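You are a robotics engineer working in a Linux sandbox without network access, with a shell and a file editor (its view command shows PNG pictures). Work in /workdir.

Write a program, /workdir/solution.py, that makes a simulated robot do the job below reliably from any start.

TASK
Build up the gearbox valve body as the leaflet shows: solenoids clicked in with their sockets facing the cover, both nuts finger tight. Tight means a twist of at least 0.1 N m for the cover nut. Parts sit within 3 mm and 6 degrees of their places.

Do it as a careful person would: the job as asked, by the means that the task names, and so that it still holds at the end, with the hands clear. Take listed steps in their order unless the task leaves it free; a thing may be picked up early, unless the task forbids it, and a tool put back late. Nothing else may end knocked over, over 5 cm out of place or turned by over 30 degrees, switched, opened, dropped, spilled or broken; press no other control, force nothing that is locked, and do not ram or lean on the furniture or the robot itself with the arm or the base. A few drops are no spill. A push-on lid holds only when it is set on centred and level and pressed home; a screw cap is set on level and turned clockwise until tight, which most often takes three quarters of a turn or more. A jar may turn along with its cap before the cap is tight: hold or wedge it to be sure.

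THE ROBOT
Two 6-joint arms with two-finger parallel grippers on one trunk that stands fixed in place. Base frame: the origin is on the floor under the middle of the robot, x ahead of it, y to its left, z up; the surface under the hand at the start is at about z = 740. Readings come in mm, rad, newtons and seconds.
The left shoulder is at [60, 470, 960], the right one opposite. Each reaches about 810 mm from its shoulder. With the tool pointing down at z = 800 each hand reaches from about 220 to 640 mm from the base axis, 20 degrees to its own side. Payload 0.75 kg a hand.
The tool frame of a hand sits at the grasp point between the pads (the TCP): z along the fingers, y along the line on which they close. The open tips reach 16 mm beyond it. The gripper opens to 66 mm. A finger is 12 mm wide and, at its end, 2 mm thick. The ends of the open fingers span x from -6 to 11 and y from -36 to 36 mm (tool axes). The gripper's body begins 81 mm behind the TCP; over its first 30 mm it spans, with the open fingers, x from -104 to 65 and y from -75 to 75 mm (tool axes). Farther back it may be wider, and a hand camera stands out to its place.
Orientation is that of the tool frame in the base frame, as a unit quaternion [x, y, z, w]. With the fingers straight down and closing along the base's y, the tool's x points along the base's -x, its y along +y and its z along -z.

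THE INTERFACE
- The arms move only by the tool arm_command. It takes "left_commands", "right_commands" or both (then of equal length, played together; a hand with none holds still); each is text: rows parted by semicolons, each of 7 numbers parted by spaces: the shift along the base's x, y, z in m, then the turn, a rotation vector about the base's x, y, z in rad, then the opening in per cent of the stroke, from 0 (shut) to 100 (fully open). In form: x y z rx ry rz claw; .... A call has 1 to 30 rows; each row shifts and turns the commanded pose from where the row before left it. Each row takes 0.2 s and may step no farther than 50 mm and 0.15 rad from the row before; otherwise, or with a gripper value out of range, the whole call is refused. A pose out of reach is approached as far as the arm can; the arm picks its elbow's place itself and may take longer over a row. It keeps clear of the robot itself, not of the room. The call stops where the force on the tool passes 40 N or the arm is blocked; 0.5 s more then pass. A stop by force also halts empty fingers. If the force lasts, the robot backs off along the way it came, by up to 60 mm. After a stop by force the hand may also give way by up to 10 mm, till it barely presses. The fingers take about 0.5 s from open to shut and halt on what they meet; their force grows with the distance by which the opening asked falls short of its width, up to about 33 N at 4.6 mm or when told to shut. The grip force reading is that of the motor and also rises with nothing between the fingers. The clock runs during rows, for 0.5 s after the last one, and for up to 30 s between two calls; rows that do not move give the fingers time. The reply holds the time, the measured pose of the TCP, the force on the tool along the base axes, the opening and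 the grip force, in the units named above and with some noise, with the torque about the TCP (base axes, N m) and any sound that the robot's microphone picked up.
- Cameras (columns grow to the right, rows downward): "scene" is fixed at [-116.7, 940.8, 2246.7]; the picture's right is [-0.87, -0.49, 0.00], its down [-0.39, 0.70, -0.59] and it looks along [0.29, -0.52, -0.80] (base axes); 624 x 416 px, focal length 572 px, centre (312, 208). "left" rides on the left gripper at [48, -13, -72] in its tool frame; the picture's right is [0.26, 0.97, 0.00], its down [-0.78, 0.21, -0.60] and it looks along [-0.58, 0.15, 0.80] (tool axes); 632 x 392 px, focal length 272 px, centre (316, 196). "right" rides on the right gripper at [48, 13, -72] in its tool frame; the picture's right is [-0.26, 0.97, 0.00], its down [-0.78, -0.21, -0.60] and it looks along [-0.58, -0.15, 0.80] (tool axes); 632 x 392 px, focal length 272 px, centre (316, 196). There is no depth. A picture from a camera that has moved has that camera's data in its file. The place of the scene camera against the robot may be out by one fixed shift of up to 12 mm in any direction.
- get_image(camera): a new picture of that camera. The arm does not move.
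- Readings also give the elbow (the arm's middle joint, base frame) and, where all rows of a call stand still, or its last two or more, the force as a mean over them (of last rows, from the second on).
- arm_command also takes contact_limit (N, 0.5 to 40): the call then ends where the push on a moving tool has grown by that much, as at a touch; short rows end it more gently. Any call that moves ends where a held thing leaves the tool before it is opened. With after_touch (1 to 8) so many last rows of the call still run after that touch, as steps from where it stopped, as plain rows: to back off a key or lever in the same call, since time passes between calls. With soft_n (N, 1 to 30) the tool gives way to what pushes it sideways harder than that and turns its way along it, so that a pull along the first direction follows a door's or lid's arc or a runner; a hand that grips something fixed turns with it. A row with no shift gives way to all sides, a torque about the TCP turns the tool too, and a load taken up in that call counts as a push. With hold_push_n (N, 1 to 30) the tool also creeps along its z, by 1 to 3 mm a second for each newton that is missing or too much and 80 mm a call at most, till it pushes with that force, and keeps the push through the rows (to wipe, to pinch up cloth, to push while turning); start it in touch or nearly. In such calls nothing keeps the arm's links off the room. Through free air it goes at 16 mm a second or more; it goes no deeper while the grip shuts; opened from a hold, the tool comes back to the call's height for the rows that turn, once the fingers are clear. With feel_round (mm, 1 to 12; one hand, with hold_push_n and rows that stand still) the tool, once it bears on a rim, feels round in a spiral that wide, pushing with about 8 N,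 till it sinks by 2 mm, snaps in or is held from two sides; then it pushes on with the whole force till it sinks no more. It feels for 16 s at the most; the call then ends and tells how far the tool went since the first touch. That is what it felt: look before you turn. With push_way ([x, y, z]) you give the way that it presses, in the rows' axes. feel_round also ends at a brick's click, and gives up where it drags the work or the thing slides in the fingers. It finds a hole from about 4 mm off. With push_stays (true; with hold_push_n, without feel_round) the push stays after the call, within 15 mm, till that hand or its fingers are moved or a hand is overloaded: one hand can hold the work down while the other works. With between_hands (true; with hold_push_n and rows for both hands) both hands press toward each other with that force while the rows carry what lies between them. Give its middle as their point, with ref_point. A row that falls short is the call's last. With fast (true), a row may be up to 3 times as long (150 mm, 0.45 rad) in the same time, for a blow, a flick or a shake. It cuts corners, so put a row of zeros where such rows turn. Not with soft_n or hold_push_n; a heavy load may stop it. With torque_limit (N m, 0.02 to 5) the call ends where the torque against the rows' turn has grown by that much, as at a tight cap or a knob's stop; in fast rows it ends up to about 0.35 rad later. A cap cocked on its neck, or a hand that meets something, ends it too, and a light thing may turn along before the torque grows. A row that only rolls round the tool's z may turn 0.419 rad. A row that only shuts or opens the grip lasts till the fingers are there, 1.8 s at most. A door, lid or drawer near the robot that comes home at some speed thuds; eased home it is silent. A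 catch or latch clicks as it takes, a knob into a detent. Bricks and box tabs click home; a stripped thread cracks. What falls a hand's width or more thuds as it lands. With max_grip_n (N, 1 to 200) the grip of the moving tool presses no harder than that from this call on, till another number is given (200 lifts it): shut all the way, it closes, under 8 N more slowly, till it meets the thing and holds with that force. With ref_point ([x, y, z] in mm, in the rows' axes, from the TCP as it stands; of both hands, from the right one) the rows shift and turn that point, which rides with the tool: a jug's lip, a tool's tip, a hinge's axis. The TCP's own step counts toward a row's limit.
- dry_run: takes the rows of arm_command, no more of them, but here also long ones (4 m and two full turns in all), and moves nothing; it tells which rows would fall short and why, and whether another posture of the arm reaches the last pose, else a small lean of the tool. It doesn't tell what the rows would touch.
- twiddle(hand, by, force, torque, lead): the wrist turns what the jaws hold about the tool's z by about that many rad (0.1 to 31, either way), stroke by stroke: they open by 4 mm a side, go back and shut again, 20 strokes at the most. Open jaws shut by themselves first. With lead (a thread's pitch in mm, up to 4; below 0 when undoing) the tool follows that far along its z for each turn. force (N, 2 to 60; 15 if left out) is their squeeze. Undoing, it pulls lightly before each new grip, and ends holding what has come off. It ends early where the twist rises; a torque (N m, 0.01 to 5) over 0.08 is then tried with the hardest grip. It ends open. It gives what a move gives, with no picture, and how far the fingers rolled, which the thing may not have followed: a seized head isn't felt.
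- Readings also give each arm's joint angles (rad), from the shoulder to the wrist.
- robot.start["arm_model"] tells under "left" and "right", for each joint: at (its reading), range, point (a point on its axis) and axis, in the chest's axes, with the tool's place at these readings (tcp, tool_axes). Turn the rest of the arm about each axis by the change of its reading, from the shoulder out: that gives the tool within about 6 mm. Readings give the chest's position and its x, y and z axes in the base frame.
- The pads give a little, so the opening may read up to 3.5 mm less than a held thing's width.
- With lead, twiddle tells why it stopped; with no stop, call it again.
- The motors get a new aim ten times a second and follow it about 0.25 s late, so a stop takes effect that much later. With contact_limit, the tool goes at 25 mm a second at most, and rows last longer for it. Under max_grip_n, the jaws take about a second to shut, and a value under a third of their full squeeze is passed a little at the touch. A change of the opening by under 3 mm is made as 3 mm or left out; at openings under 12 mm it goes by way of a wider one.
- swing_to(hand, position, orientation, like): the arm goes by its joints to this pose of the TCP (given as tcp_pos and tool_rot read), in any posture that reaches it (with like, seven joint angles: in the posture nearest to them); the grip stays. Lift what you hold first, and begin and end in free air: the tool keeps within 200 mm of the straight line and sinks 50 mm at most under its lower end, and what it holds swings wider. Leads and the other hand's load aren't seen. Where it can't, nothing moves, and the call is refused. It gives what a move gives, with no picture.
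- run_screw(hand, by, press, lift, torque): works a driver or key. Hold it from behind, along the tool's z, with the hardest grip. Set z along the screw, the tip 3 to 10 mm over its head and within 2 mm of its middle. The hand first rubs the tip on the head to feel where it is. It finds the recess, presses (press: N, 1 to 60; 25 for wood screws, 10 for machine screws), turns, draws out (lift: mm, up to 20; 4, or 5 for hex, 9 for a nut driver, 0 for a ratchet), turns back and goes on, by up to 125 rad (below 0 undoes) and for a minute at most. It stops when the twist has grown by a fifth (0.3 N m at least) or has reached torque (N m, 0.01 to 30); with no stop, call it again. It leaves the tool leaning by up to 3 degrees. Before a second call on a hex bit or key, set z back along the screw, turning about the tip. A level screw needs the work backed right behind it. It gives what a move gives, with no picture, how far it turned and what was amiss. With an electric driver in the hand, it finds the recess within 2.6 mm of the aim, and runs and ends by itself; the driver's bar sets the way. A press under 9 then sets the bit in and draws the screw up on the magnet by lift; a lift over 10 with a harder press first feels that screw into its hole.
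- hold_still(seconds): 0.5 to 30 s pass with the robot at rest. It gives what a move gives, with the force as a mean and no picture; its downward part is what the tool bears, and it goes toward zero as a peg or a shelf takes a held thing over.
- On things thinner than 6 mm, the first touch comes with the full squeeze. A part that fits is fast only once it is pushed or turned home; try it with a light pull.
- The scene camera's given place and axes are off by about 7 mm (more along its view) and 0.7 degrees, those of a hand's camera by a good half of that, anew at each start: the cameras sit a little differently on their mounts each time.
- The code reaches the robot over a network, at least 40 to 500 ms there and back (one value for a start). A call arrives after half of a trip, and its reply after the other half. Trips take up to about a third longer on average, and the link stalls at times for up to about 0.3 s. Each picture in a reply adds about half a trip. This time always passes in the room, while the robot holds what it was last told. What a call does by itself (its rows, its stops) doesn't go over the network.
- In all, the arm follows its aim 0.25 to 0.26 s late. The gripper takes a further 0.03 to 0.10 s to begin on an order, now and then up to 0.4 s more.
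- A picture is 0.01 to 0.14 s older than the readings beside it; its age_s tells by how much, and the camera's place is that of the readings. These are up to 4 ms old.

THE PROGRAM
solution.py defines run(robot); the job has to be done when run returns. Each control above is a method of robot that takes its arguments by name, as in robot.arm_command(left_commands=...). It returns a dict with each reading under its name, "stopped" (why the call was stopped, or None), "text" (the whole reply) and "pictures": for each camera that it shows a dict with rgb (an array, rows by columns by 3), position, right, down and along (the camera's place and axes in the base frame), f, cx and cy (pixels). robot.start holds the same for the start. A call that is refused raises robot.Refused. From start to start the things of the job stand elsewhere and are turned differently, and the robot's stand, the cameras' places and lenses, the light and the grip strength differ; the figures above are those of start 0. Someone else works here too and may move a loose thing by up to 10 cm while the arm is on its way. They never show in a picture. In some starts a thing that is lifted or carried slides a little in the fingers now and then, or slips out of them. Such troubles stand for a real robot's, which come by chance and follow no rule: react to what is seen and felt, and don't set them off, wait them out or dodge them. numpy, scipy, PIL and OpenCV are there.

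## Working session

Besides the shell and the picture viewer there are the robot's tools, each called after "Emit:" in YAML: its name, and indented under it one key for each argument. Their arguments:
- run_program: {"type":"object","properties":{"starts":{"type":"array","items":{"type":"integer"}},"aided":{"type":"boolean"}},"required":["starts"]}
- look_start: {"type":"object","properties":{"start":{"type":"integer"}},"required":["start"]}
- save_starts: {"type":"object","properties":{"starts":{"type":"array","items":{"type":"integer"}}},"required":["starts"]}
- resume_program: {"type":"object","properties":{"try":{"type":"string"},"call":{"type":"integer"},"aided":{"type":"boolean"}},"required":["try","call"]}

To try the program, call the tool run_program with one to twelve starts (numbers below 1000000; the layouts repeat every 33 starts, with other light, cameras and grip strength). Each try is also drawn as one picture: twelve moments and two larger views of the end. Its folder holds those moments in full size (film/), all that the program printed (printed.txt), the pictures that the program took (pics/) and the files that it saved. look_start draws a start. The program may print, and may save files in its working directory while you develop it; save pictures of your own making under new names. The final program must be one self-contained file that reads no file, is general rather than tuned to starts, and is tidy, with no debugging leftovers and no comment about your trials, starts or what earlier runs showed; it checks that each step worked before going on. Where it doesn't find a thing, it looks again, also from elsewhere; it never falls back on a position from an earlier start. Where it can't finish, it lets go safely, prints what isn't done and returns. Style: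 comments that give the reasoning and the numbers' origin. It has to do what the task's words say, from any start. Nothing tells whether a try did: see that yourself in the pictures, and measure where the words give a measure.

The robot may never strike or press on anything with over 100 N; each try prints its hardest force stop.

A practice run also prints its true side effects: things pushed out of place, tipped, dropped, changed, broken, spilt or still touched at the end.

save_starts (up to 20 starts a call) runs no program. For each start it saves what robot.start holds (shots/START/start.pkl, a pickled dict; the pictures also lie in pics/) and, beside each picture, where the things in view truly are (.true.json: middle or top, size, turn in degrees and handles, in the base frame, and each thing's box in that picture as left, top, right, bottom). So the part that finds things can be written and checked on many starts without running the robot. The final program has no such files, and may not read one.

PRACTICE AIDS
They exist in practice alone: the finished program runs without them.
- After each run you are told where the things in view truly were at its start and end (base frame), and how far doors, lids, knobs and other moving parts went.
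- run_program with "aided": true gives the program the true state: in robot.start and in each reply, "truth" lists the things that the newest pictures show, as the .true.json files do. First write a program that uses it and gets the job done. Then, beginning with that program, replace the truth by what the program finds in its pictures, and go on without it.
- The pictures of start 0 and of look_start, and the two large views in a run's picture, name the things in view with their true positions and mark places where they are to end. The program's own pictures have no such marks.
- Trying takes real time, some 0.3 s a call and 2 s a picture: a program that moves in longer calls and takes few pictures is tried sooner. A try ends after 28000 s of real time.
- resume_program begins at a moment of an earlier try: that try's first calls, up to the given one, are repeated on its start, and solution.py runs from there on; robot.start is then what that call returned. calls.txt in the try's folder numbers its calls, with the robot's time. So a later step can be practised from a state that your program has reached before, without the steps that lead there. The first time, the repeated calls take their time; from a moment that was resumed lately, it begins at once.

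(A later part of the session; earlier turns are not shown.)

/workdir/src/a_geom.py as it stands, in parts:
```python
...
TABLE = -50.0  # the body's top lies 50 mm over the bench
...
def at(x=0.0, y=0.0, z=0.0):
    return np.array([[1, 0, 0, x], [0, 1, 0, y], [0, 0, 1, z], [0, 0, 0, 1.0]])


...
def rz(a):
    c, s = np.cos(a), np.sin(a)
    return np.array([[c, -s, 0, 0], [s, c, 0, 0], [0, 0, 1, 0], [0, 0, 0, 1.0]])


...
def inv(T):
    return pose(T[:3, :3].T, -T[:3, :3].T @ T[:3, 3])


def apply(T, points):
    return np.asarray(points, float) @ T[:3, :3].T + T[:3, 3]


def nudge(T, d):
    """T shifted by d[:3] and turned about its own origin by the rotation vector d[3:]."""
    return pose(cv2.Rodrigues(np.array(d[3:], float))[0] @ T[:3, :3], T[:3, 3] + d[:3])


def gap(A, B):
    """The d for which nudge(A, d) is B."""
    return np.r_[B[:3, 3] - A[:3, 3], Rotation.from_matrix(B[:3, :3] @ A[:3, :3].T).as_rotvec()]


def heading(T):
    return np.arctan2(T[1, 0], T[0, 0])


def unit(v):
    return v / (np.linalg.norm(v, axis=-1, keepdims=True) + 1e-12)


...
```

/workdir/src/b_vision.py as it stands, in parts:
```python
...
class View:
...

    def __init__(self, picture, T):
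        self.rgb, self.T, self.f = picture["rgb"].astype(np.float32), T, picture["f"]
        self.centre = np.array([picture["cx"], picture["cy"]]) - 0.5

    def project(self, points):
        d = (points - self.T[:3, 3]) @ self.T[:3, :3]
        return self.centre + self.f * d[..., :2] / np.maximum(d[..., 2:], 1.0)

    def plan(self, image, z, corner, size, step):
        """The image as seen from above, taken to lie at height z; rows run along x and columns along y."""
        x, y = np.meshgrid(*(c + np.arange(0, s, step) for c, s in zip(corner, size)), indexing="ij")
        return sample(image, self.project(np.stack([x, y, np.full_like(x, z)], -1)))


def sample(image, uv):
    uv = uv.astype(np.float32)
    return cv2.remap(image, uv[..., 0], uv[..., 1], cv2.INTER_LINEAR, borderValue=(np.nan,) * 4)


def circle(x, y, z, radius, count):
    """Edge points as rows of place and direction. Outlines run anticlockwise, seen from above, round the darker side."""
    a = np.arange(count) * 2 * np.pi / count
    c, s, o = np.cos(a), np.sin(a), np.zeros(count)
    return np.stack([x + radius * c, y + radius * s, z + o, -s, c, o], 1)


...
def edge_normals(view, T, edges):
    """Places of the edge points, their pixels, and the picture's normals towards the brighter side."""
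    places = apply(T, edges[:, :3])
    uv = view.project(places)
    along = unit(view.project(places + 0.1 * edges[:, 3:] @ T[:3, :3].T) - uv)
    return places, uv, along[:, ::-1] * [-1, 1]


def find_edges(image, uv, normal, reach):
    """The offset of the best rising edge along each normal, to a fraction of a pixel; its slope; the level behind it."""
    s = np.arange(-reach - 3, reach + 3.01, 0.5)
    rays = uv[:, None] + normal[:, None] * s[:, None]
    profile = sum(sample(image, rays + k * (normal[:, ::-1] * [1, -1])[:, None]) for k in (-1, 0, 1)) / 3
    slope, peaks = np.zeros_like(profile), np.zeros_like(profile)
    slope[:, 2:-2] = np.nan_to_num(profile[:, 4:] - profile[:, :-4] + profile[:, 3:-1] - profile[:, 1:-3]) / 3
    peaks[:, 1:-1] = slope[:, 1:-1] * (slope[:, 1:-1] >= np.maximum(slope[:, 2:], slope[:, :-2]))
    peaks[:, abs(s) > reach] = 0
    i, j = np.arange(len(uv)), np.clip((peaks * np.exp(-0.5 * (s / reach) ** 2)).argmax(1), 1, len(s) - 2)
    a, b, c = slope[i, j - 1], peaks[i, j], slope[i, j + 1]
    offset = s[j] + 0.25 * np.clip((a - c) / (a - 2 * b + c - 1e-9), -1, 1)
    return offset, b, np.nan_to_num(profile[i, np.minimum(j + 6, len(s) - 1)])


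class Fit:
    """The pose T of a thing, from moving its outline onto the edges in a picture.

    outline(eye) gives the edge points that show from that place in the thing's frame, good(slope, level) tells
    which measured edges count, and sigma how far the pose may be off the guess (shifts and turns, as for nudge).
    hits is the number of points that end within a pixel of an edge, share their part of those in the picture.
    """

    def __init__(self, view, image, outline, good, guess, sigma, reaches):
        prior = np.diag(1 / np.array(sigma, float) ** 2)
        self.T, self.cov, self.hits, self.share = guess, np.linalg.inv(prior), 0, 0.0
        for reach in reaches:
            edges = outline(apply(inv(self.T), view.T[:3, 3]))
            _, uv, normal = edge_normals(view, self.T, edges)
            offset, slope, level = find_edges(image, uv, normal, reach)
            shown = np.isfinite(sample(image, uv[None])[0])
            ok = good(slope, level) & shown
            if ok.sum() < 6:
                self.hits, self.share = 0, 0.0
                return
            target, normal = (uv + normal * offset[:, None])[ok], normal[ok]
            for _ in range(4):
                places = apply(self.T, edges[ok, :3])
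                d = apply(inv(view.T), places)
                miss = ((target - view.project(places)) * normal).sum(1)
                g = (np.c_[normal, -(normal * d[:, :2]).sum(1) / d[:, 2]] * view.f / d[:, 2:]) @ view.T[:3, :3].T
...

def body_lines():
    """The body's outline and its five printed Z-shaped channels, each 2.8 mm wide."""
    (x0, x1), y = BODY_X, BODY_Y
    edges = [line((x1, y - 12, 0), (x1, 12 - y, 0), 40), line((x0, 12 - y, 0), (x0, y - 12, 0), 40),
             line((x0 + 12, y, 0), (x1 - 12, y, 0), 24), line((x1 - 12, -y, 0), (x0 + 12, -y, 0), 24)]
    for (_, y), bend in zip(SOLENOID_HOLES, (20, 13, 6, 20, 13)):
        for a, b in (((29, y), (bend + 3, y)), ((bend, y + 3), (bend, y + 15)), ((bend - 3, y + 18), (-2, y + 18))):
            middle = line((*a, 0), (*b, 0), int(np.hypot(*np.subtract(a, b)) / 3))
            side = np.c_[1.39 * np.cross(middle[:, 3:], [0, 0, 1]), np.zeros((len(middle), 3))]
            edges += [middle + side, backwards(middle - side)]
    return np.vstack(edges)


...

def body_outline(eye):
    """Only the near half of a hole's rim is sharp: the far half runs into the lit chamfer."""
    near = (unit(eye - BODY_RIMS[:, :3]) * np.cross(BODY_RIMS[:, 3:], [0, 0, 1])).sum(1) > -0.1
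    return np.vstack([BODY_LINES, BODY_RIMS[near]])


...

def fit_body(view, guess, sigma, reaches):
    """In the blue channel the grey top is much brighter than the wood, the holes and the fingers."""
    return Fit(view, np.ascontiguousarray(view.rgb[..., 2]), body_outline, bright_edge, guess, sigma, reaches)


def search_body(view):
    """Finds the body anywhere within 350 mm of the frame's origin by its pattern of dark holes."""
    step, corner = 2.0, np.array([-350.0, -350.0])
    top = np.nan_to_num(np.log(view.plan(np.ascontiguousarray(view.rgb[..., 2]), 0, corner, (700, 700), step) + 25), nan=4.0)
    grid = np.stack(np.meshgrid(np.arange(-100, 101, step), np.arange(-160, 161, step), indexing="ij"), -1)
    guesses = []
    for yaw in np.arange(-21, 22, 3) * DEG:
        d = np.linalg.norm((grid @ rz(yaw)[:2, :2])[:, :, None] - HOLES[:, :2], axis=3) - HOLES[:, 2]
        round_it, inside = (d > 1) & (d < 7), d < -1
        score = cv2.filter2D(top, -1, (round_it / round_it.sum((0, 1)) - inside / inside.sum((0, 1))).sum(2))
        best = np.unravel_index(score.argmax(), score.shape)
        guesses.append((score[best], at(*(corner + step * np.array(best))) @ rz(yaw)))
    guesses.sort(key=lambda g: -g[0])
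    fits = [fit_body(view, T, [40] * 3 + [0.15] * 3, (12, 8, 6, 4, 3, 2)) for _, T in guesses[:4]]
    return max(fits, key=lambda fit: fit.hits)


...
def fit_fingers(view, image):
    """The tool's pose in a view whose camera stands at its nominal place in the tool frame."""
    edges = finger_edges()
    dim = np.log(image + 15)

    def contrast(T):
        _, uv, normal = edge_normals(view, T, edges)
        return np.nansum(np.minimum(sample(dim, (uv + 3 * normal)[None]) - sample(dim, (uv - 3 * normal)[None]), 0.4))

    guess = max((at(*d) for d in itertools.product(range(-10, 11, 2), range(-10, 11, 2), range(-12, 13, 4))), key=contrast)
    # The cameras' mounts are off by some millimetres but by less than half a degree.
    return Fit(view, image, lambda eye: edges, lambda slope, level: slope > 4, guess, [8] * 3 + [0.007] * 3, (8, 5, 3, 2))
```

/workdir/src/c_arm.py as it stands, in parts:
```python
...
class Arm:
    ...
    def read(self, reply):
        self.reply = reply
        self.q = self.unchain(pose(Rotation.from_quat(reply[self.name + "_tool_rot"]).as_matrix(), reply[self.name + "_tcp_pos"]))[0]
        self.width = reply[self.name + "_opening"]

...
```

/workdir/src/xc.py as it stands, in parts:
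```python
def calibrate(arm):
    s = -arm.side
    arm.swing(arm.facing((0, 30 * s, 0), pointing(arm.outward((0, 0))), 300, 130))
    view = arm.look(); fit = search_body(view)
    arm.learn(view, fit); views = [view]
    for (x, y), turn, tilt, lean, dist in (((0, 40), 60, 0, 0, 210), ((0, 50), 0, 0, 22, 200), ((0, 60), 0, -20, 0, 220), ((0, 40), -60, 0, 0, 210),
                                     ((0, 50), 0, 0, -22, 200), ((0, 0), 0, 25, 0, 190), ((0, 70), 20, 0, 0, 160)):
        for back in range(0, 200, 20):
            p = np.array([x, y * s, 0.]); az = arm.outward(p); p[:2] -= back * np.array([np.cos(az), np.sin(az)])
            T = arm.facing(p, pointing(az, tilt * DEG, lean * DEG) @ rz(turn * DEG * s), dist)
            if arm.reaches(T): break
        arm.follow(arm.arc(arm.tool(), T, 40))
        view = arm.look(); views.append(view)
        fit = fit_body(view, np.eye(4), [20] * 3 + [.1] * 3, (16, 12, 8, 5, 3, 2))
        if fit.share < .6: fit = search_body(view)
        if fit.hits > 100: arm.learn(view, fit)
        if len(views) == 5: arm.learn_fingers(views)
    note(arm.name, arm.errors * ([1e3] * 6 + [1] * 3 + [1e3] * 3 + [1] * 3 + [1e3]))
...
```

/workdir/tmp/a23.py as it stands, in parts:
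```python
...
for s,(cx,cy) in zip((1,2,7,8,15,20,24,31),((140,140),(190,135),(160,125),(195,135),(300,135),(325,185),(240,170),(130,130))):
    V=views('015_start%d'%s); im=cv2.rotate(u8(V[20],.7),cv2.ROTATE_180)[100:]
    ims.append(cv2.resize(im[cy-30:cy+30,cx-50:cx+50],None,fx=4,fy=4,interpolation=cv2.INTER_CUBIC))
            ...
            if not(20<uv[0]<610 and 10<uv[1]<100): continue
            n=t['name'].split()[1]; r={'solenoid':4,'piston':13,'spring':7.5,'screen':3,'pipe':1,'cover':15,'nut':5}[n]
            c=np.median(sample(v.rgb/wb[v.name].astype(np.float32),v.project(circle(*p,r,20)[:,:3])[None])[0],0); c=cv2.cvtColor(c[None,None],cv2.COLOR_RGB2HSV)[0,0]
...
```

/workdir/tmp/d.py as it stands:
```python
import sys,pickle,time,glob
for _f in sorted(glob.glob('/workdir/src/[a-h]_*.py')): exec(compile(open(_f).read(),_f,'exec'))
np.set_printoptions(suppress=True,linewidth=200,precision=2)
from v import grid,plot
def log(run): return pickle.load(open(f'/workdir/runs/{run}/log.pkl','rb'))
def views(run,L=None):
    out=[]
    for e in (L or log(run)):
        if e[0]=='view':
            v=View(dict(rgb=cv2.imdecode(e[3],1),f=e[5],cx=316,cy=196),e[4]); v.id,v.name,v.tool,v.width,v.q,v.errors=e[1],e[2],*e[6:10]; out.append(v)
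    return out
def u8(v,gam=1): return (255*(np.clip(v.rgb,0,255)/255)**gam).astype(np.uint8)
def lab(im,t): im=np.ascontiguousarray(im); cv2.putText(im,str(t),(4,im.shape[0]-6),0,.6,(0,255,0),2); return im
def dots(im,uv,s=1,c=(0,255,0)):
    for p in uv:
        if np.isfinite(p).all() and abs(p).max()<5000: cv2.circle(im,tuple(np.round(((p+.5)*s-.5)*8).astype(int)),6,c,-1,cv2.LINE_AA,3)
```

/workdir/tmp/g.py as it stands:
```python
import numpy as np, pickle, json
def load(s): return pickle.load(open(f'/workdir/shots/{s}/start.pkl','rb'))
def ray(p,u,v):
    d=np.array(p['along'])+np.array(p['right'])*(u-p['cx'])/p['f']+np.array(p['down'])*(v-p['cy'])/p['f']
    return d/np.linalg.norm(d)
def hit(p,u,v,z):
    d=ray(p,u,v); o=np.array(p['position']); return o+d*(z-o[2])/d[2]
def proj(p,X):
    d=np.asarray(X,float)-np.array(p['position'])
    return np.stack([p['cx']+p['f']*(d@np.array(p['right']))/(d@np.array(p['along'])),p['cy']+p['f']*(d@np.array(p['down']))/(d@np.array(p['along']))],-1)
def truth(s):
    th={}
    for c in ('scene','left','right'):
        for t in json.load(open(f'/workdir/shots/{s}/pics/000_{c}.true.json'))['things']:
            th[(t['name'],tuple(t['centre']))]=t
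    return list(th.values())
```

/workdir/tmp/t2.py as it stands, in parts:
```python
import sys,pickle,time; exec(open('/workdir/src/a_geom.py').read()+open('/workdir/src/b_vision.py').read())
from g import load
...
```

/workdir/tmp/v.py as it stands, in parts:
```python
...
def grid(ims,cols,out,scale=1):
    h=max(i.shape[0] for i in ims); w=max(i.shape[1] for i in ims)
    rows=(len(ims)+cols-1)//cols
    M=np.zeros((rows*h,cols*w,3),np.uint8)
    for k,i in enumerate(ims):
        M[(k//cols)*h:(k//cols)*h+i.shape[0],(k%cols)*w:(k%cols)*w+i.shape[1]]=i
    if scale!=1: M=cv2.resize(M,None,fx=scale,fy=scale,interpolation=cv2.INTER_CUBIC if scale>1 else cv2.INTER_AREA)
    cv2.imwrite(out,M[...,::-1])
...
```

View /workdir/tmp/a.png

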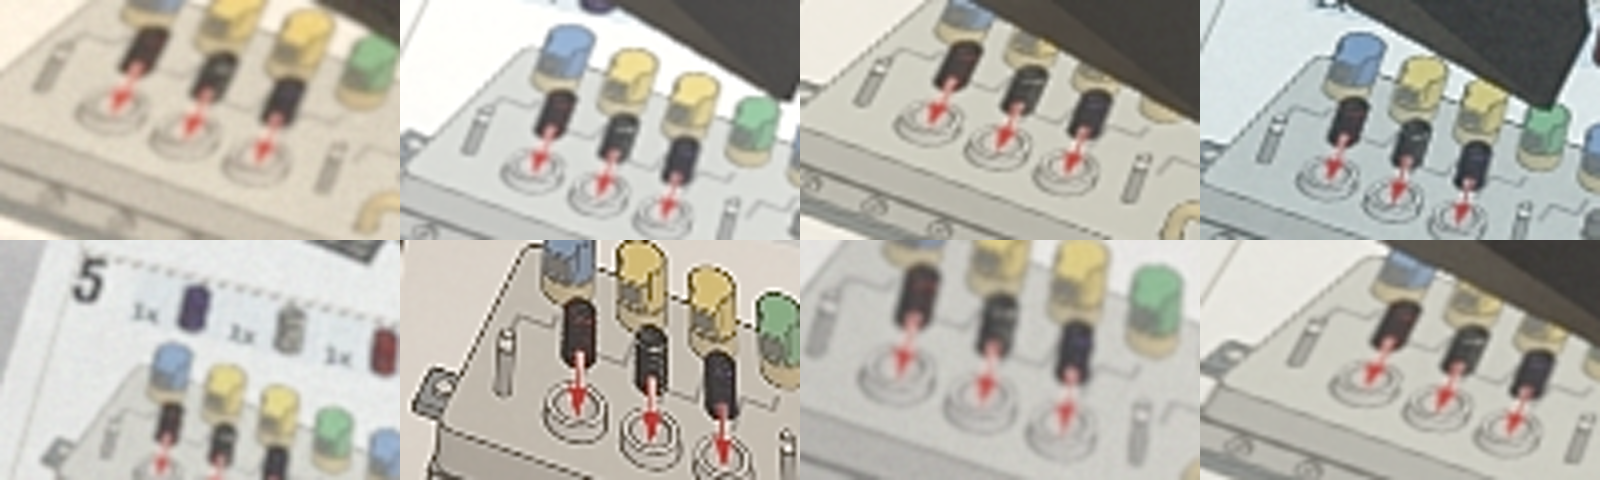

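```bash
cd /workdir/src; python3 - <<'E'
s=open('b_vision.py').read()
old=s[s.index('def find_edges('):s.index('def body_lines')]
new='''def find_edges(image, uv, normal, reach):
    """The offset of the best edge along each normal, to a fraction of a pixel; its slope; the level behind it.

    In a grey image only rising edges count, in a colour image any change does.
    """
    s = np.arange(-reach - 3, reach + 3.01, 0.5)
    rays = uv[:, None] + normal[:, None] * s[:, None]
    profile = sum(sample(image, rays + k * (normal[:, ::-1] * [1, -1])[:, None]) for k in (-1, 0, 1)) / 3
    slope, peaks = np.zeros_like(profile), np.zeros(profile.shape[:2])
    slope[:, 2:-2] = np.nan_to_num(profile[:, 4:] - profile[:, :-4] + profile[:, 3:-1] - profile[:, 1:-3]) / 3
    if image.ndim == 3:
        slope, profile = np.linalg.norm(slope, axis=2), profile[..., 0]
    peaks[:, 1:-1] = slope[:, 1:-1] * (slope[:, 1:-1] >= np.maximum(slope[:, 2:], slope[:, :-2]))
    peaks[:, abs(s) > reach] = 0
    i, j = np.arange(len(uv)), np.clip((peaks * np.exp(-0.5 * (s / reach) ** 2)).argmax(1), 1, len(s) - 2)
    a, b, c = slope[i, j - 1], peaks[i, j], slope[i, j + 1]
    offset = s[j] + 0.25 * np.clip((a - c) / (a - 2 * b + c - 1e-9), -1, 1)
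    return offset, b, np.nan_to_num(profile[i, np.minimum(j + 6, len(s) - 1)])


def spread(*sigmas):
    """The covariance for these standard deviations of a pose (shifts and turns, as for nudge)."""
    return np.diag(np.square(sigmas))


class Fit:
    """The pose T of a thing, from moving its outline onto the edges in a picture.

    outline(T) gives the edge points that show, in the thing's frame, good(slope, level) tells which measured edges
    count, and cov how far the pose may be off the guess. hits is the number of points that end within a pixel of
    an edge, share their part of those in the picture.
    """

    def __init__(self, view, image, outline, good, guess, cov, reaches, start=None):
        prior = np.linalg.inv(cov)
        self.T, self.cov, self.hits, self.share = guess if start is None else start, cov, 0, 0.0
        for reach in reaches:
            edges = outline(self.T)
            if len(edges) < 6:
                self.hits, self.share = 0, 0.0
                return
            _, uv, normal = edge_normals(view, self.T, edges)
            offset, slope, level = find_edges(image, uv, normal, reach)
            shown = view.shows(uv)
            ok = good(slope, level) & shown
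            target, normal = (uv + normal * offset[:, None])[ok], normal[ok]
            for _ in range(4):
                places = apply(self.T, edges[ok, :3])
                d = apply(inv(view.T), places)
                miss = ((target - view.project(places)) * normal).sum(1)
                g = (np.c_[normal, -(normal * d[:, :2]).sum(1) / d[:, 2]] * view.f / d[:, 2:]) @ view.T[:3, :3].T
                J = np.c_[g, np.cross(places - self.T[:3, 3], g)]
                # Neighbouring points share their errors, so each counts as if it were good to one pixel only.
                weighted = J / (1 + (miss * 4 / reach) ** 2)[:, None]
                self.cov = np.linalg.inv(weighted.T @ J + prior)
                self.T = nudge(self.T, self.cov @ (weighted.T @ miss - prior @ gap(guess, self.T)))
            self.hits = int((abs(miss) < 1).sum())
            self.share = self.hits / max(shown.sum(), 20)


'''
s=s.replace(old,new)
s=s.replace('''    def __init__(self, picture, T):
        self.rgb, self.T, self.f = picture["rgb"].astype(np.float32), T, picture["f"]
        self.centre = np.array([picture["cx"], picture["cy"]]) - 0.5
''','''    def __init__(self, picture, T, tool=None, width=0.0):
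        self.rgb, self.T, self.f = picture["rgb"].astype(np.float32), T, picture["f"]
        self.centre = np.array([picture["cx"], picture["cy"]]) - 0.5
        self.tool, self.width, self.masks = tool, width, {}
''')
s=s.replace('''    def plan(self''','''    def shows(self, uv):
        return ((uv > 2) & (uv < np.array(self.rgb.shape[1::-1]) - 3)).all(-1)

    def plan(self''')
s=s.replace('''def body_outline(eye):''','''def body_outline(eye):''')
s=s.replace('''def fit_body(view, guess, sigma, reaches):''','''def fit_body(view, guess, cov, reaches):''')
s=s.replace('''np.ascontiguousarray(view.rgb[..., 2]), body_outline, bright_edge, guess, sigma, reaches)''','''view.rgb[..., 2].copy(), lambda T: body_outline(apply(inv(T), view.T[:3, 3])), bright_edge, guess, cov, reaches)''')
s=s.replace("[40] * 3 + [0.15] * 3","spread(40, 40, 40, 0.15, 0.15, 0.15)")
s=s.replace("lambda eye: edges, lambda slope, level: slope > 4, guess, [8] * 3 + [0.007] * 3,","lambda T: edges, lambda slope, level: slope > 4, guess, spread(8, 8, 8, 0.007, 0.007, 0.007),")
open('b_vision.py','w').write(s)
s=open('xc.py').read().replace("[20] * 3 + [.1] * 3","spread(20, 20, 20, .1, .1, .1)"); open('xc.py','w').write(s)
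E
cat > d_parts.py <<'E'


# ---------------------------------------------------------------- the parts
# Each part has its origin in the middle of its top and z up. Sizes are read from rectified hand camera pictures.

# Hue range (degrees), least and most saturation, least and most brightness against the wood's, all with the body
# taken as neutral grey. The wood itself has a hue of 32 and a saturation of 0.42.
PAINTS = {"orange": (10, 28, 0.6, 1, 0.3, 9), "yellow": (44, 62, 0.62, 1, 0.6, 9), "green": (110, 150, 0.35, 1, 0.2, 9),
          "blue": (205, 235, 0.45, 1, 0.2, 9), "red": (-20, 13, 0.33, 1, 0.25, 9), "purple": (245, 295, 0.25, 1, 0.2, 9),
          "brass": (35, 54, 0.51, 1, 0.2, 9), "mesh": (25, 54, 0.35, 1, 0.15, 0.95), "grey": (0, 360, 0, 0.22, 0.6, 9),
          "white": (0, 360, 0, 0.22, 0.8, 9), "dark": (0, 360, 0, 1, 0, 0.55)}
# Sections of a finger: z, least and most x (tool axes), thickness. Read from side views by the other hand.
FINGER = np.array([[-74, -22, 22, 24], [-48, -26, 28, 27], [-33, -21, 20, 22], [-9, -9.5, 14.6, 13], [16.3, -0.4, 9.4, 2.5]])


def painted(view, paint):
    if paint not in view.masks:
        hue, saturation, value = cv2.split(cv2.cvtColor(cv2.GaussianBlur(view.rgb, (0, 0), 0.6), cv2.COLOR_RGB2HSV))
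        wood = (abs(hue - 32) < 5) & (abs(saturation - 0.42) < 0.08)
        value = value / (np.median(value[wood]) if wood.sum() > 3000 else np.percentile(value, 75))
        h0, h1, s0, s1, v0, v1 = PAINTS[paint]
        view.masks[paint] = (((hue - h0) % 360 <= h1 - h0) & (saturation >= s0) & (saturation <= s1)
                             & (value >= v0) & (value <= v1)).astype(np.float32)
    return view.masks[paint]


def post(x, y, radius, bottom, top, end=None):
    """A solid: an upright cylinder, drawn out along a line if that has another end."""
    return (x, y, *((x, y) if end is None else end), radius, bottom, top)


def distances(points, solids):
    """How far each point lies outside each solid (below zero inside)."""
    solids, p = np.asarray(solids, float), points[..., None, :]
    line, d = solids[:, 2:4] - solids[:, :2], p[..., :2] - solids[:, :2]
    u = np.clip((d * line).sum(-1) / ((line ** 2).sum(1) + 1e-9), 0, 1)
    aside = np.linalg.norm(d - u[..., None] * line, axis=-1) - solids[:, 4]
    above = np.maximum(p[..., 2] - solids[:, 6], solids[:, 5] - p[..., 2])
    return np.where((aside > 0) & (above > 0), np.hypot(aside, above), np.maximum(aside, above))


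def behind_fingers(view, places):
    """Which of the places the fingers hide."""
    p, eye = apply(inv(view.tool), places), apply(inv(view.tool), view.T[:3, 3])
    z = np.arange(-50.0, 16.4, 2.0)
    u = (z - eye[2]) / np.maximum(p[:, 2:] - eye[2], 1e-6)
    x, y = (eye[k] + u * (p[:, k:k + 1] - eye[k]) for k in (0, 1))
    low, high, thick = (np.interp(z, FINGER[:, 0], FINGER[:, k]) for k in (1, 2, 3))
    return ((u < 1) & (x > low - 1) & (x < high + 1) & (abs(abs(y) - (view.width + thick) / 2) < thick / 2 + 0.5)).any(1)


def ring(z, radius, count=None, y=0.0):
    return circle(0, y, z, radius, count or int(12 + 1.6 * radius))


def rim(eye, z, radius, face=0):
    """What shows of a ring on a cylinder: all of it on an end that faces the eye (1 top, -1 bottom), else the near side."""
    edges = ring(z, radius)
    return edges if face * (eye[2] - z) > 0 else edges[edges[:, :2] @ eye[:2] > 1.5 * radius ** 2]


def flanks(eye, path, radius):
    """The two silhouettes of a tube along a path of places and directions."""
    side = np.c_[radius * unit(np.cross(path[:, 3:], eye - path[:, :3])), np.zeros((len(path), 3))]
    return np.vstack([path + side, path - side])


def barrel(eye, radius, top, bottom):
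    steep = abs(unit(eye)[2])
    return flanks(eye, line((0, 0, top), (0, 0, bottom), int(1 + (top - bottom) / 2.5 * np.sqrt(1 - steep ** 2))), radius)


def polygon(corners, z, count):
    return np.vstack([line((*a, z), (*b, z), count) for a, b in zip(corners, corners[1:])])


def solenoid_outline(eye):
    top = ring(0, 13.8, 44)
    edges = [top[top[:, 0] > -10.5], polygon([(-12, 8), (-22.7, 8), (-22.7, -8), (-12, -8)], 0, 6), barrel(eye, 13.8, -1, -43),
             rim(eye, -29.5, 13.8), barrel(eye, 7.7, -46, -63)]
    if eye[0] < -30:  # the black face of the socket
        edges += [line((-22.8, -6, z), (-22.8, 6, z), 5) for z in (-3, -15)]
    return edges


def pipe_outline(eye):
    a = (np.arange(5) + 0.5) * np.pi / 10
    bend = np.stack([0 * a, 12 + 10 * np.cos(a), -15 + 10 * np.sin(a), 0 * a, -np.sin(a), np.cos(a)], 1)
    half = np.vstack([line((0, 22, -52), (0, 22, -15), 12), bend, line((0, 12, -5), (0, 0, -5), 4)])
    feet = [ring(-53, 5, 16, y) for y in (-22, 22)]
    return [flanks(eye, np.vstack([half, half * [1, -1, 1, 1, -1, 1]]), 4.9)] + [f[np.cross(f[:, 3:], [0, 0, 1]) @ unit(eye - f[0, :3]) > 0.2] for f in feet]


def nut_outline(eye):
    corners = [(7.5 * np.cos(a), 7.5 * np.sin(a)) for a in np.arange(7) * np.pi / 3]
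    return [ring(0, 4.1, 24), polygon(corners, 0, 3), rim(eye, -12.5, 8.5)]


def cover_outline(eye):
    sides = [line((x, -82, 0), (x, 82, 0), 36) for x in (-22, 22)] + [line((-15, y, 0), (15, y, 0), 10) for y in (-90, 90)]
    return sides + [ring(0, 4.2, 20, y) for y in (-78, 78)] + [ring(1.5, 15.6, 20, y) for y in (-40, 0, 40)]


class Kind:
    """What the parts of one sort share.

    outline(eye) lists their edges. marks are (points, paint, share): so many of the points show that paint (None:
    the part's own), or with a share below zero do not show it. period is the turn that leaves a part looking the
    same (0 if it is round). stored is the height of its top at the start and floor that of what it stands in or on.
    """

    def __init__(self, name, height, solids, outline, marks, period, stored, floor):
        self.name, self.height, self.solids, self.outline, self.period = name, height, np.array(solids, float), outline, period
        self.marks = [(points[:, :3], paint, share) for points, paint, share in marks]
        self.stored, self.floor = stored, floor

    def edges(self, view, T, floor):
        """The edge points that neither the part itself, the floor round it nor the fingers hide."""
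        eye = apply(inv(T), view.T[:3, 3])
        edges = np.vstack(self.outline(eye))
        rays = edges[:, None, :3] + unit(eye - edges[:, :3])[:, None] * np.arange(3, 40, 4.0)[:, None]
        places = apply(T, edges[:, :3])
        return edges[(distances(rays, self.solids).min((1, 2)) > -1.5) & (places[:, 2] > floor) & ~behind_fingers(view, places)]

    def likeness(self, view, paint, R, places):
        """How well the paints match (0 to 1) for a part that is turned by R, at each of the places."""
        score = np.ones(len(places))
        for points, own, share in self.marks:
            live = np.flatnonzero(score > 0.3)
            for part in np.array_split(live, len(live) // 30000 + 1) if len(live) else []:
                shown = np.nan_to_num(sample(painted(view, own or paint), view.project(places[part, None] + points @ R.T))).mean(1)
                score[part] *= np.minimum(1, shown / share if share > 0 else (shown - 1) / share)
        return score

    def track(self, view, guess, cov, floor=-np.inf):
        """Fits the part near a guess. Random trials come first, as rings that lie close together trap a plain fit."""
        root, rng = np.linalg.cholesky(cov), np.random.default_rng(0)
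        best = np.zeros(6)
        for scale, blur in ((1.0, 2.0), (0.35, 1.2)):
            T = nudge(guess, root @ best)
            edges = self.edges(view, T, floor)
            if len(edges) < 6:
                break
            _, _, normal = edge_normals(view, T, edges)
            trials = best + scale * rng.normal(size=(400, 6))
            d = trials @ root.T
            turned = Rotation.from_rotvec(d[:, 3:]).as_matrix() @ guess[:3, :3]
            uv = view.project(guess[:3, 3] + d[:, None, :3] + edges[:, :3] @ turned.transpose(0, 2, 1))
            step = np.nan_to_num(np.linalg.norm(sample(view.rgb, uv + blur * normal) - sample(view.rgb, uv - blur * normal), axis=2))
            best = trials[((step / (step + 30)).mean(1) - 0.002 * (trials ** 2).sum(1)).argmax()]
        return Fit(view, view.rgb, lambda T: self.edges(view, T, floor), lambda slope, level: slope > 6, guess, cov, (3, 2, 2),
                   nudge(guess, root @ best))

    def find(self, view, paint, top, floor, centre, radius):
        """Fits of the parts that stand with their tops at this height within radius of centre, the best first."""
        steps = np.arange(-radius, radius, 2.0)
        places = np.stack(np.meshgrid(steps + centre[0], steps + centre[1], [top]), -1).reshape(-1, 3)
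        places = places[view.shows(view.project(places)) & (np.linalg.norm(places - view.T[:3, 3], axis=1) < 420)]
        # The first mark looks the same at any turn, so it can weed out places before turns are tried.
        points, own, share = self.marks[0]
        middle = cv2.dilate(painted(view, own or paint), np.ones((3, 3)), iterations=int(1.5 * np.linalg.norm(points[0])) + 1)
        places = places[middle[tuple(view.project(places).astype(int).T[::-1])] > 0]
        if not len(places):
            return []
        turns = np.arange(0, self.period, 0.25 if self.height > 60 else 0.1) if self.period else [0.0]
        scores = np.array([self.likeness(view, paint, rz(turn)[:3, :3], places) for turn in turns])
        score, fits = scores.max(0), []
        while score.max() > 0.55 and len(fits) < 8:
            plateau = np.flatnonzero((score > score.max() - 0.04) & (np.linalg.norm(places - places[score.argmax()], axis=1) < 10))
            i = plateau[np.linalg.norm(places[plateau] - places[plateau].mean(0), axis=1).argmin()]
            guess = at(*places[i]) @ rz(turns[scores[:, i].argmax()])
            fit = self.track(view, guess, spread(2.5, 2.5, 1, 0.005, 0.005, 0.01 + 3 / self.size() * (self.period > 0)), floor)
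            fit.paint = self.likeness(view, paint, fit.T[:3, :3], fit.T[None, :3, 3])[0]
            fits.append(fit)
            score[np.linalg.norm(places - places[i], axis=1) < self.size()] = 0
        return sorted(fits, key=lambda fit: -fit.share * fit.paint)

    def size(self):
        return (abs(self.solids[:, :4]).max(1) + self.solids[:, 4]).max()


def spots(*points):
    return np.array(points, float)


SOLENOID = Kind("solenoid", 66, [post(0, 0, 14, -44, 0), post(0, 0, 8, -66, 0), post(-14, 0, 9.5, -18, 0)], solenoid_outline,
                [(ring(0, 10, 12), None, 0.95), (spots((-19, 5, 0), (-19, -5, 0), (-15, 0, 0)), None, 0.95),
                 (np.vstack([ring(0, 17, 12)[[0, 1, 2, 3, 9, 10, 11], :3], spots((-19, 12, 0), (-19, -12, 0), (-26, 0, 0))]), None, -0.75)],
                2 * np.pi, 24, -20)
SCREEN = Kind("screen", 40, [post(0, 0, 7, -40, 0)],
              lambda eye: [rim(eye, -0.5, 6.5, 1), barrel(eye, 6.8, -1, -38), rim(eye, -13, 6.8), rim(eye, -39.5, 6.3, -1)],
              [(ring(0, 4, 8), "dark", 0.95), (ring(-19, 6.8, 16), "mesh", 0.2), (ring(0, 4, 8), "mesh", -0.95), (ring(0, 12, 12), "dark", -0.2)], 0, -4, -32)
PIPE = Kind("pipe", 53, [post(0, -22, 5, -10, 0, (0, 22)), post(0, -22, 5, -53, 0), post(0, 22, 5, -53, 0)], pipe_outline,
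            [(spots((0, 0, -5)), None, 0.5), (spots(*[(0, y, -5) for y in range(-14, 15, 4)], *[(0, y, z) for y in (-22, 22) for z in (-13, -20, -27)]), None, 0.95),
             (spots(*[(x, y, -5) for x in (-9, 9) for y in (-10, 0, 10)], (0, 33, -5), (0, -33, -5)), None, -0.85)], np.pi, 9, -32)
PISTON = Kind("piston", 24, [post(0, 0, 15, -24, 0)],
              lambda eye: [rim(eye, 0, 14.8, 1), ring(0, 10.9), barrel(eye, 14.8, -1, -23), rim(eye, -18.5, 14.9), rim(eye, -24, 14.8, -1)],
              [(ring(0, 12.8, 16), None, 0.95), (ring(0, 18, 16), None, -0.9)], 0, -26, TABLE)
SPRING = Kind("spring", 32, [post(0, 0, 9, -32, 0)],
              lambda eye: [rim(eye, -0.5, 8.7, 1), ring(0, 6.3), barrel(eye, 8.6, -1, -31), rim(eye, -31.5, 8.7, -1)],
              [(ring(0, 7.5, 12), None, 0.85), (ring(0, 12, 12), None, -0.7), (ring(-10, 7.5, 12), None, 0.5)], 0, -12, -32)
COVER = Kind("cover", 26, [post(0, -72, 22, -26, 2, (0, 72))], cover_outline,
             [(ring(0, 10, 6), None, 0.9), (spots(*[(x, y, 0) for x in (-17, 17) for y in range(-84, 85, 24)]), None, 0.95),
              (spots(*[(x, y, 0) for x in (-27, 27) for y in (-70, 0, 70)], (0, 95, 0), (0, -95, 0)), None, -0.8),
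              (spots((0, 78, 0), (0, -78, 0)), None, -0.6)], np.pi, -24, TABLE)
NUT = Kind("nut", 13, [post(0, 0, 7.5, -13, 0), post(0, 0, 8.5, -13, -11)], nut_outline,
           [(ring(0, 5.6, 12), None, 0.7), (ring(0, 1.8, 6), "dark", 0.7), (ring(0, 13, 12), None, -0.7)], np.pi / 3, -37, TABLE)
STOCK = ([(SOLENOID, paint) for paint in ("blue", "yellow", "green", "orange")] + [(SPRING, paint) for paint in ("red", "white", "purple")]
         + [(SCREEN, "dark"), (PIPE, "brass"), (PISTON, "grey"), (COVER, "grey"), (NUT, "brass")])
E
cd ../tmp; cat >> d.py <<'E'
def balance(V):
    for name in ('left','right'):
        g=np.stack(np.meshgrid(np.arange(-15,35,5.),np.arange(-60,120,5.)),-1).reshape(-1,2); P=np.c_[g,0*g[:,0]]
        c=np.vstack([sample(v.rgb,v.project(P)[None])[0] for v in V[:16] if v.name==name]); c=c[np.isfinite(c[:,0])]; c=c[c.sum(1)>np.percentile(c.sum(1),50)]
        w=np.median(c/c.mean(1,keepdims=True),0).astype(np.float32)
        for v in V:
            if v.name==name: v.rgb=v.rgb/w
    return V
E
cat > a24.py <<'E'
from d import *
from g import truth
import collections
S=collections.defaultdict(list); t0=time.time(); bad=[]
for s in (1,2,7,8,15,20,24,31):
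    V=balance(views('015_start%d'%s)); by=-20 if s in (7,20) else 80
    TR=[(t['name'].split()[1],np.array([t['centre'][0]-492.5,t['centre'][1]-by]),t['yaw']) for t in truth(s)]
    seen=collections.defaultdict(float)
    for v in V[16:20]+V[21:]:
        for K,p in STOCK:
            for f in K.find(v,p,K.stored,K.floor,v.T[:2,3]+[130,0],280):
                c=apply(f.T,(-4.5,0,0))[:2] if K is SOLENOID else f.T[:2,3]
                m=[(np.linalg.norm(c-t[1]),k) for k,t in enumerate(TR) if t[0]==K.name]
                d,k=min(m) if m else (99,-1)
                q=f.share*f.paint
                if d<8:
                    S[K.name+' true'].append([f.share,f.paint,f.hits,*(c-TR[k][1]),(np.degrees(heading(f.T))-90-TR[k][2]+np.degrees(K.period)/2)%np.degrees(K.period or 1e-9)-np.degrees(K.period)/2]); seen[k]=max(seen[k],q)
                elif q>.35: S[K.name+' false'].append([f.share,f.paint,f.hits,0,0,0]); bad.append((v,K,p,f,s))
    print(s,[(t[0],round(seen[k],2)) for k,t in enumerate(TR) if seen[k]<.6])
print(time.time()-t0)
for k in sorted(S): v=np.array(S[k]); print(k,len(v),v.min(0),np.median(v,0),v.max(0))
bad.sort(key=lambda b:-b[3].share*b[3].paint); ims=[]
for v,K,p,f,s in bad[:60]:
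    im=cv2.resize(u8(v),None,fx=2,fy=2); dots(im,v.project(apply(f.T,K.edges(v,f.T,K.floor)[:,:3])),2); u=(2*v.project(f.T[:3,3])).astype(int); im=np.pad(im,((80,80),(80,80),(0,0)))
    im=im[u[1]:u[1]+160,u[0]:u[0]+160].copy(); cv2.putText(im,'%d %s %.2f %.2f'%(s,K.name[:3],f.share,f.paint),(2,12),0,.45,(255,255,255),1); ims.append(im)
grid(ims,10,'a.png')
E
OMP_NUM_THREADS=1 python3 a24.py
```

```text
1 [('piston', 0.0), ('spring', np.float64(0.52)), ('piston', np.float64(0.59)), ('screen', 0.0), ('screen', 0.0), ('pipe', 0.0), ('solenoid', np.float64(0.48)), ('solenoid', np.float64(0.44)), ('solenoid', np.float64(0.47))]
2 [('spring', 0.0), ('piston', np.float64(0.49)), ('screen', 0.0), ('screen', 0.0), ('pipe', 0.0), ('solenoid', np.float64(0.41)), ('solenoid', np.float64(0.51)), ('solenoid', np.float64(0.54)), ('solenoid', np.float64(0.58))]
7 [('screen', 0.0), ('screen', 0.0)]
8 [('screen', 0.0), ('screen', 0.0), ('pipe', 0.0)]
15 [('screen', 0.0), ('screen', 0.0), ('pipe', 0.0), ('solenoid', np.float64(0.59)), ('solenoid', np.float64(0.53)), ('solenoid', np.float64(0.42)), ('solenoid', np.float64(0.36))]
20 [('screen', 0.0), ('screen', 0.0), ('solenoid', np.float64(0.48)), ('solenoid', np.float64(0.6))]
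24 [('screen', 0.0), ('screen', 0.0), ('pipe', np.float64(0.57)), ('solenoid', np.float64(0.26)), ('solenoid', np.float64(0.28)), ('solenoid', np.float64(0.59))]
31 [('screen', 0.0), ('screen', 0.0), ('pipe', np.float64(0.44)), ('solenoid', np.float64(0.3)), ('solenoid', np.float64(0.55))]
35.136709451675415
cover false 2 [ 0.59  0.72 65.    0.    0.    0.  ] [ 0.61  0.76 69.    0.    0.    0.  ] [ 0.63  0.79 73.    0.    0.    0.  ]
cover true 18 [  0.76   0.79 123.    -3.32  -1.84  -0.52] [  0.87   1.   161.    -0.36  -0.74   0.31] [  0.97   1.   187.     1.24   0.76   0.51]
nut false 34 [ 0.4   0.65 22.    0.    0.    0.  ] [ 0.87  1.   46.5   0.    0.    0.  ] [ 1.  1. 54.  0.  0.  0.]
nut true 3 [ 0.8   1.   43.   -1.45  0.91 -5.31] [ 0.96  1.   50.   -0.33  1.29 -2.65] [ 1.    1.   52.    0.17  1.33  0.05]
pipe false 6 [ 0.47  0.6  32.    0.    0.    0.  ] [ 0.6   0.67 39.5   0.    0.    0.  ] [ 0.71  0.8  48.    0.    0.    0.  ]
pipe true 11 [ 0.5   0.   22.   -1.01 -0.2  -6.66] [ 0.9   0.46 51.    0.03  0.29 -0.33] [ 1.    1.   58.    2.6   1.41  1.27]
piston true 42 [ 0.49  0.59 33.   -6.23 -2.04  0.  ] [ 0.78  1.   82.   -1.6   0.56  0.  ] [ 0.95  1.   95.    3.84  2.02  0.  ]
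screen false 28 [ 0.35  0.71 15.    0.    0.    0.  ] [ 0.44  1.   20.    0.    0.    0.  ] [ 0.55  1.   28.    0.    0.    0.  ]
solenoid false 10 [ 0.36  0.7  31.    0.    0.    0.  ] [ 0.48  0.96 40.5   0.    0.    0.  ] [ 0.86  1.   57.    0.    0.    0.  ]
solenoid true 87 [   0.22    0.     20.     -6.58   -7.59 -178.84] [ 0.72  1.   57.   -1.77 -2.36 -0.17] [  1.     1.    96.     7.35   2.45 179.65]
spring false 38 [ 0.38  0.61 10.    0.    0.    0.  ] [ 0.51  0.84 27.    0.    0.    0.  ] [ 0.71  1.   42.    0.    0.    0.  ]
spring true 47 [ 0.67  0.61 18.   -4.75 -2.78  0.  ] [ 0.86  1.   47.   -1.43  0.84  0.  ] [ 1.    1.   57.    1.21  2.29  0.  ]
```

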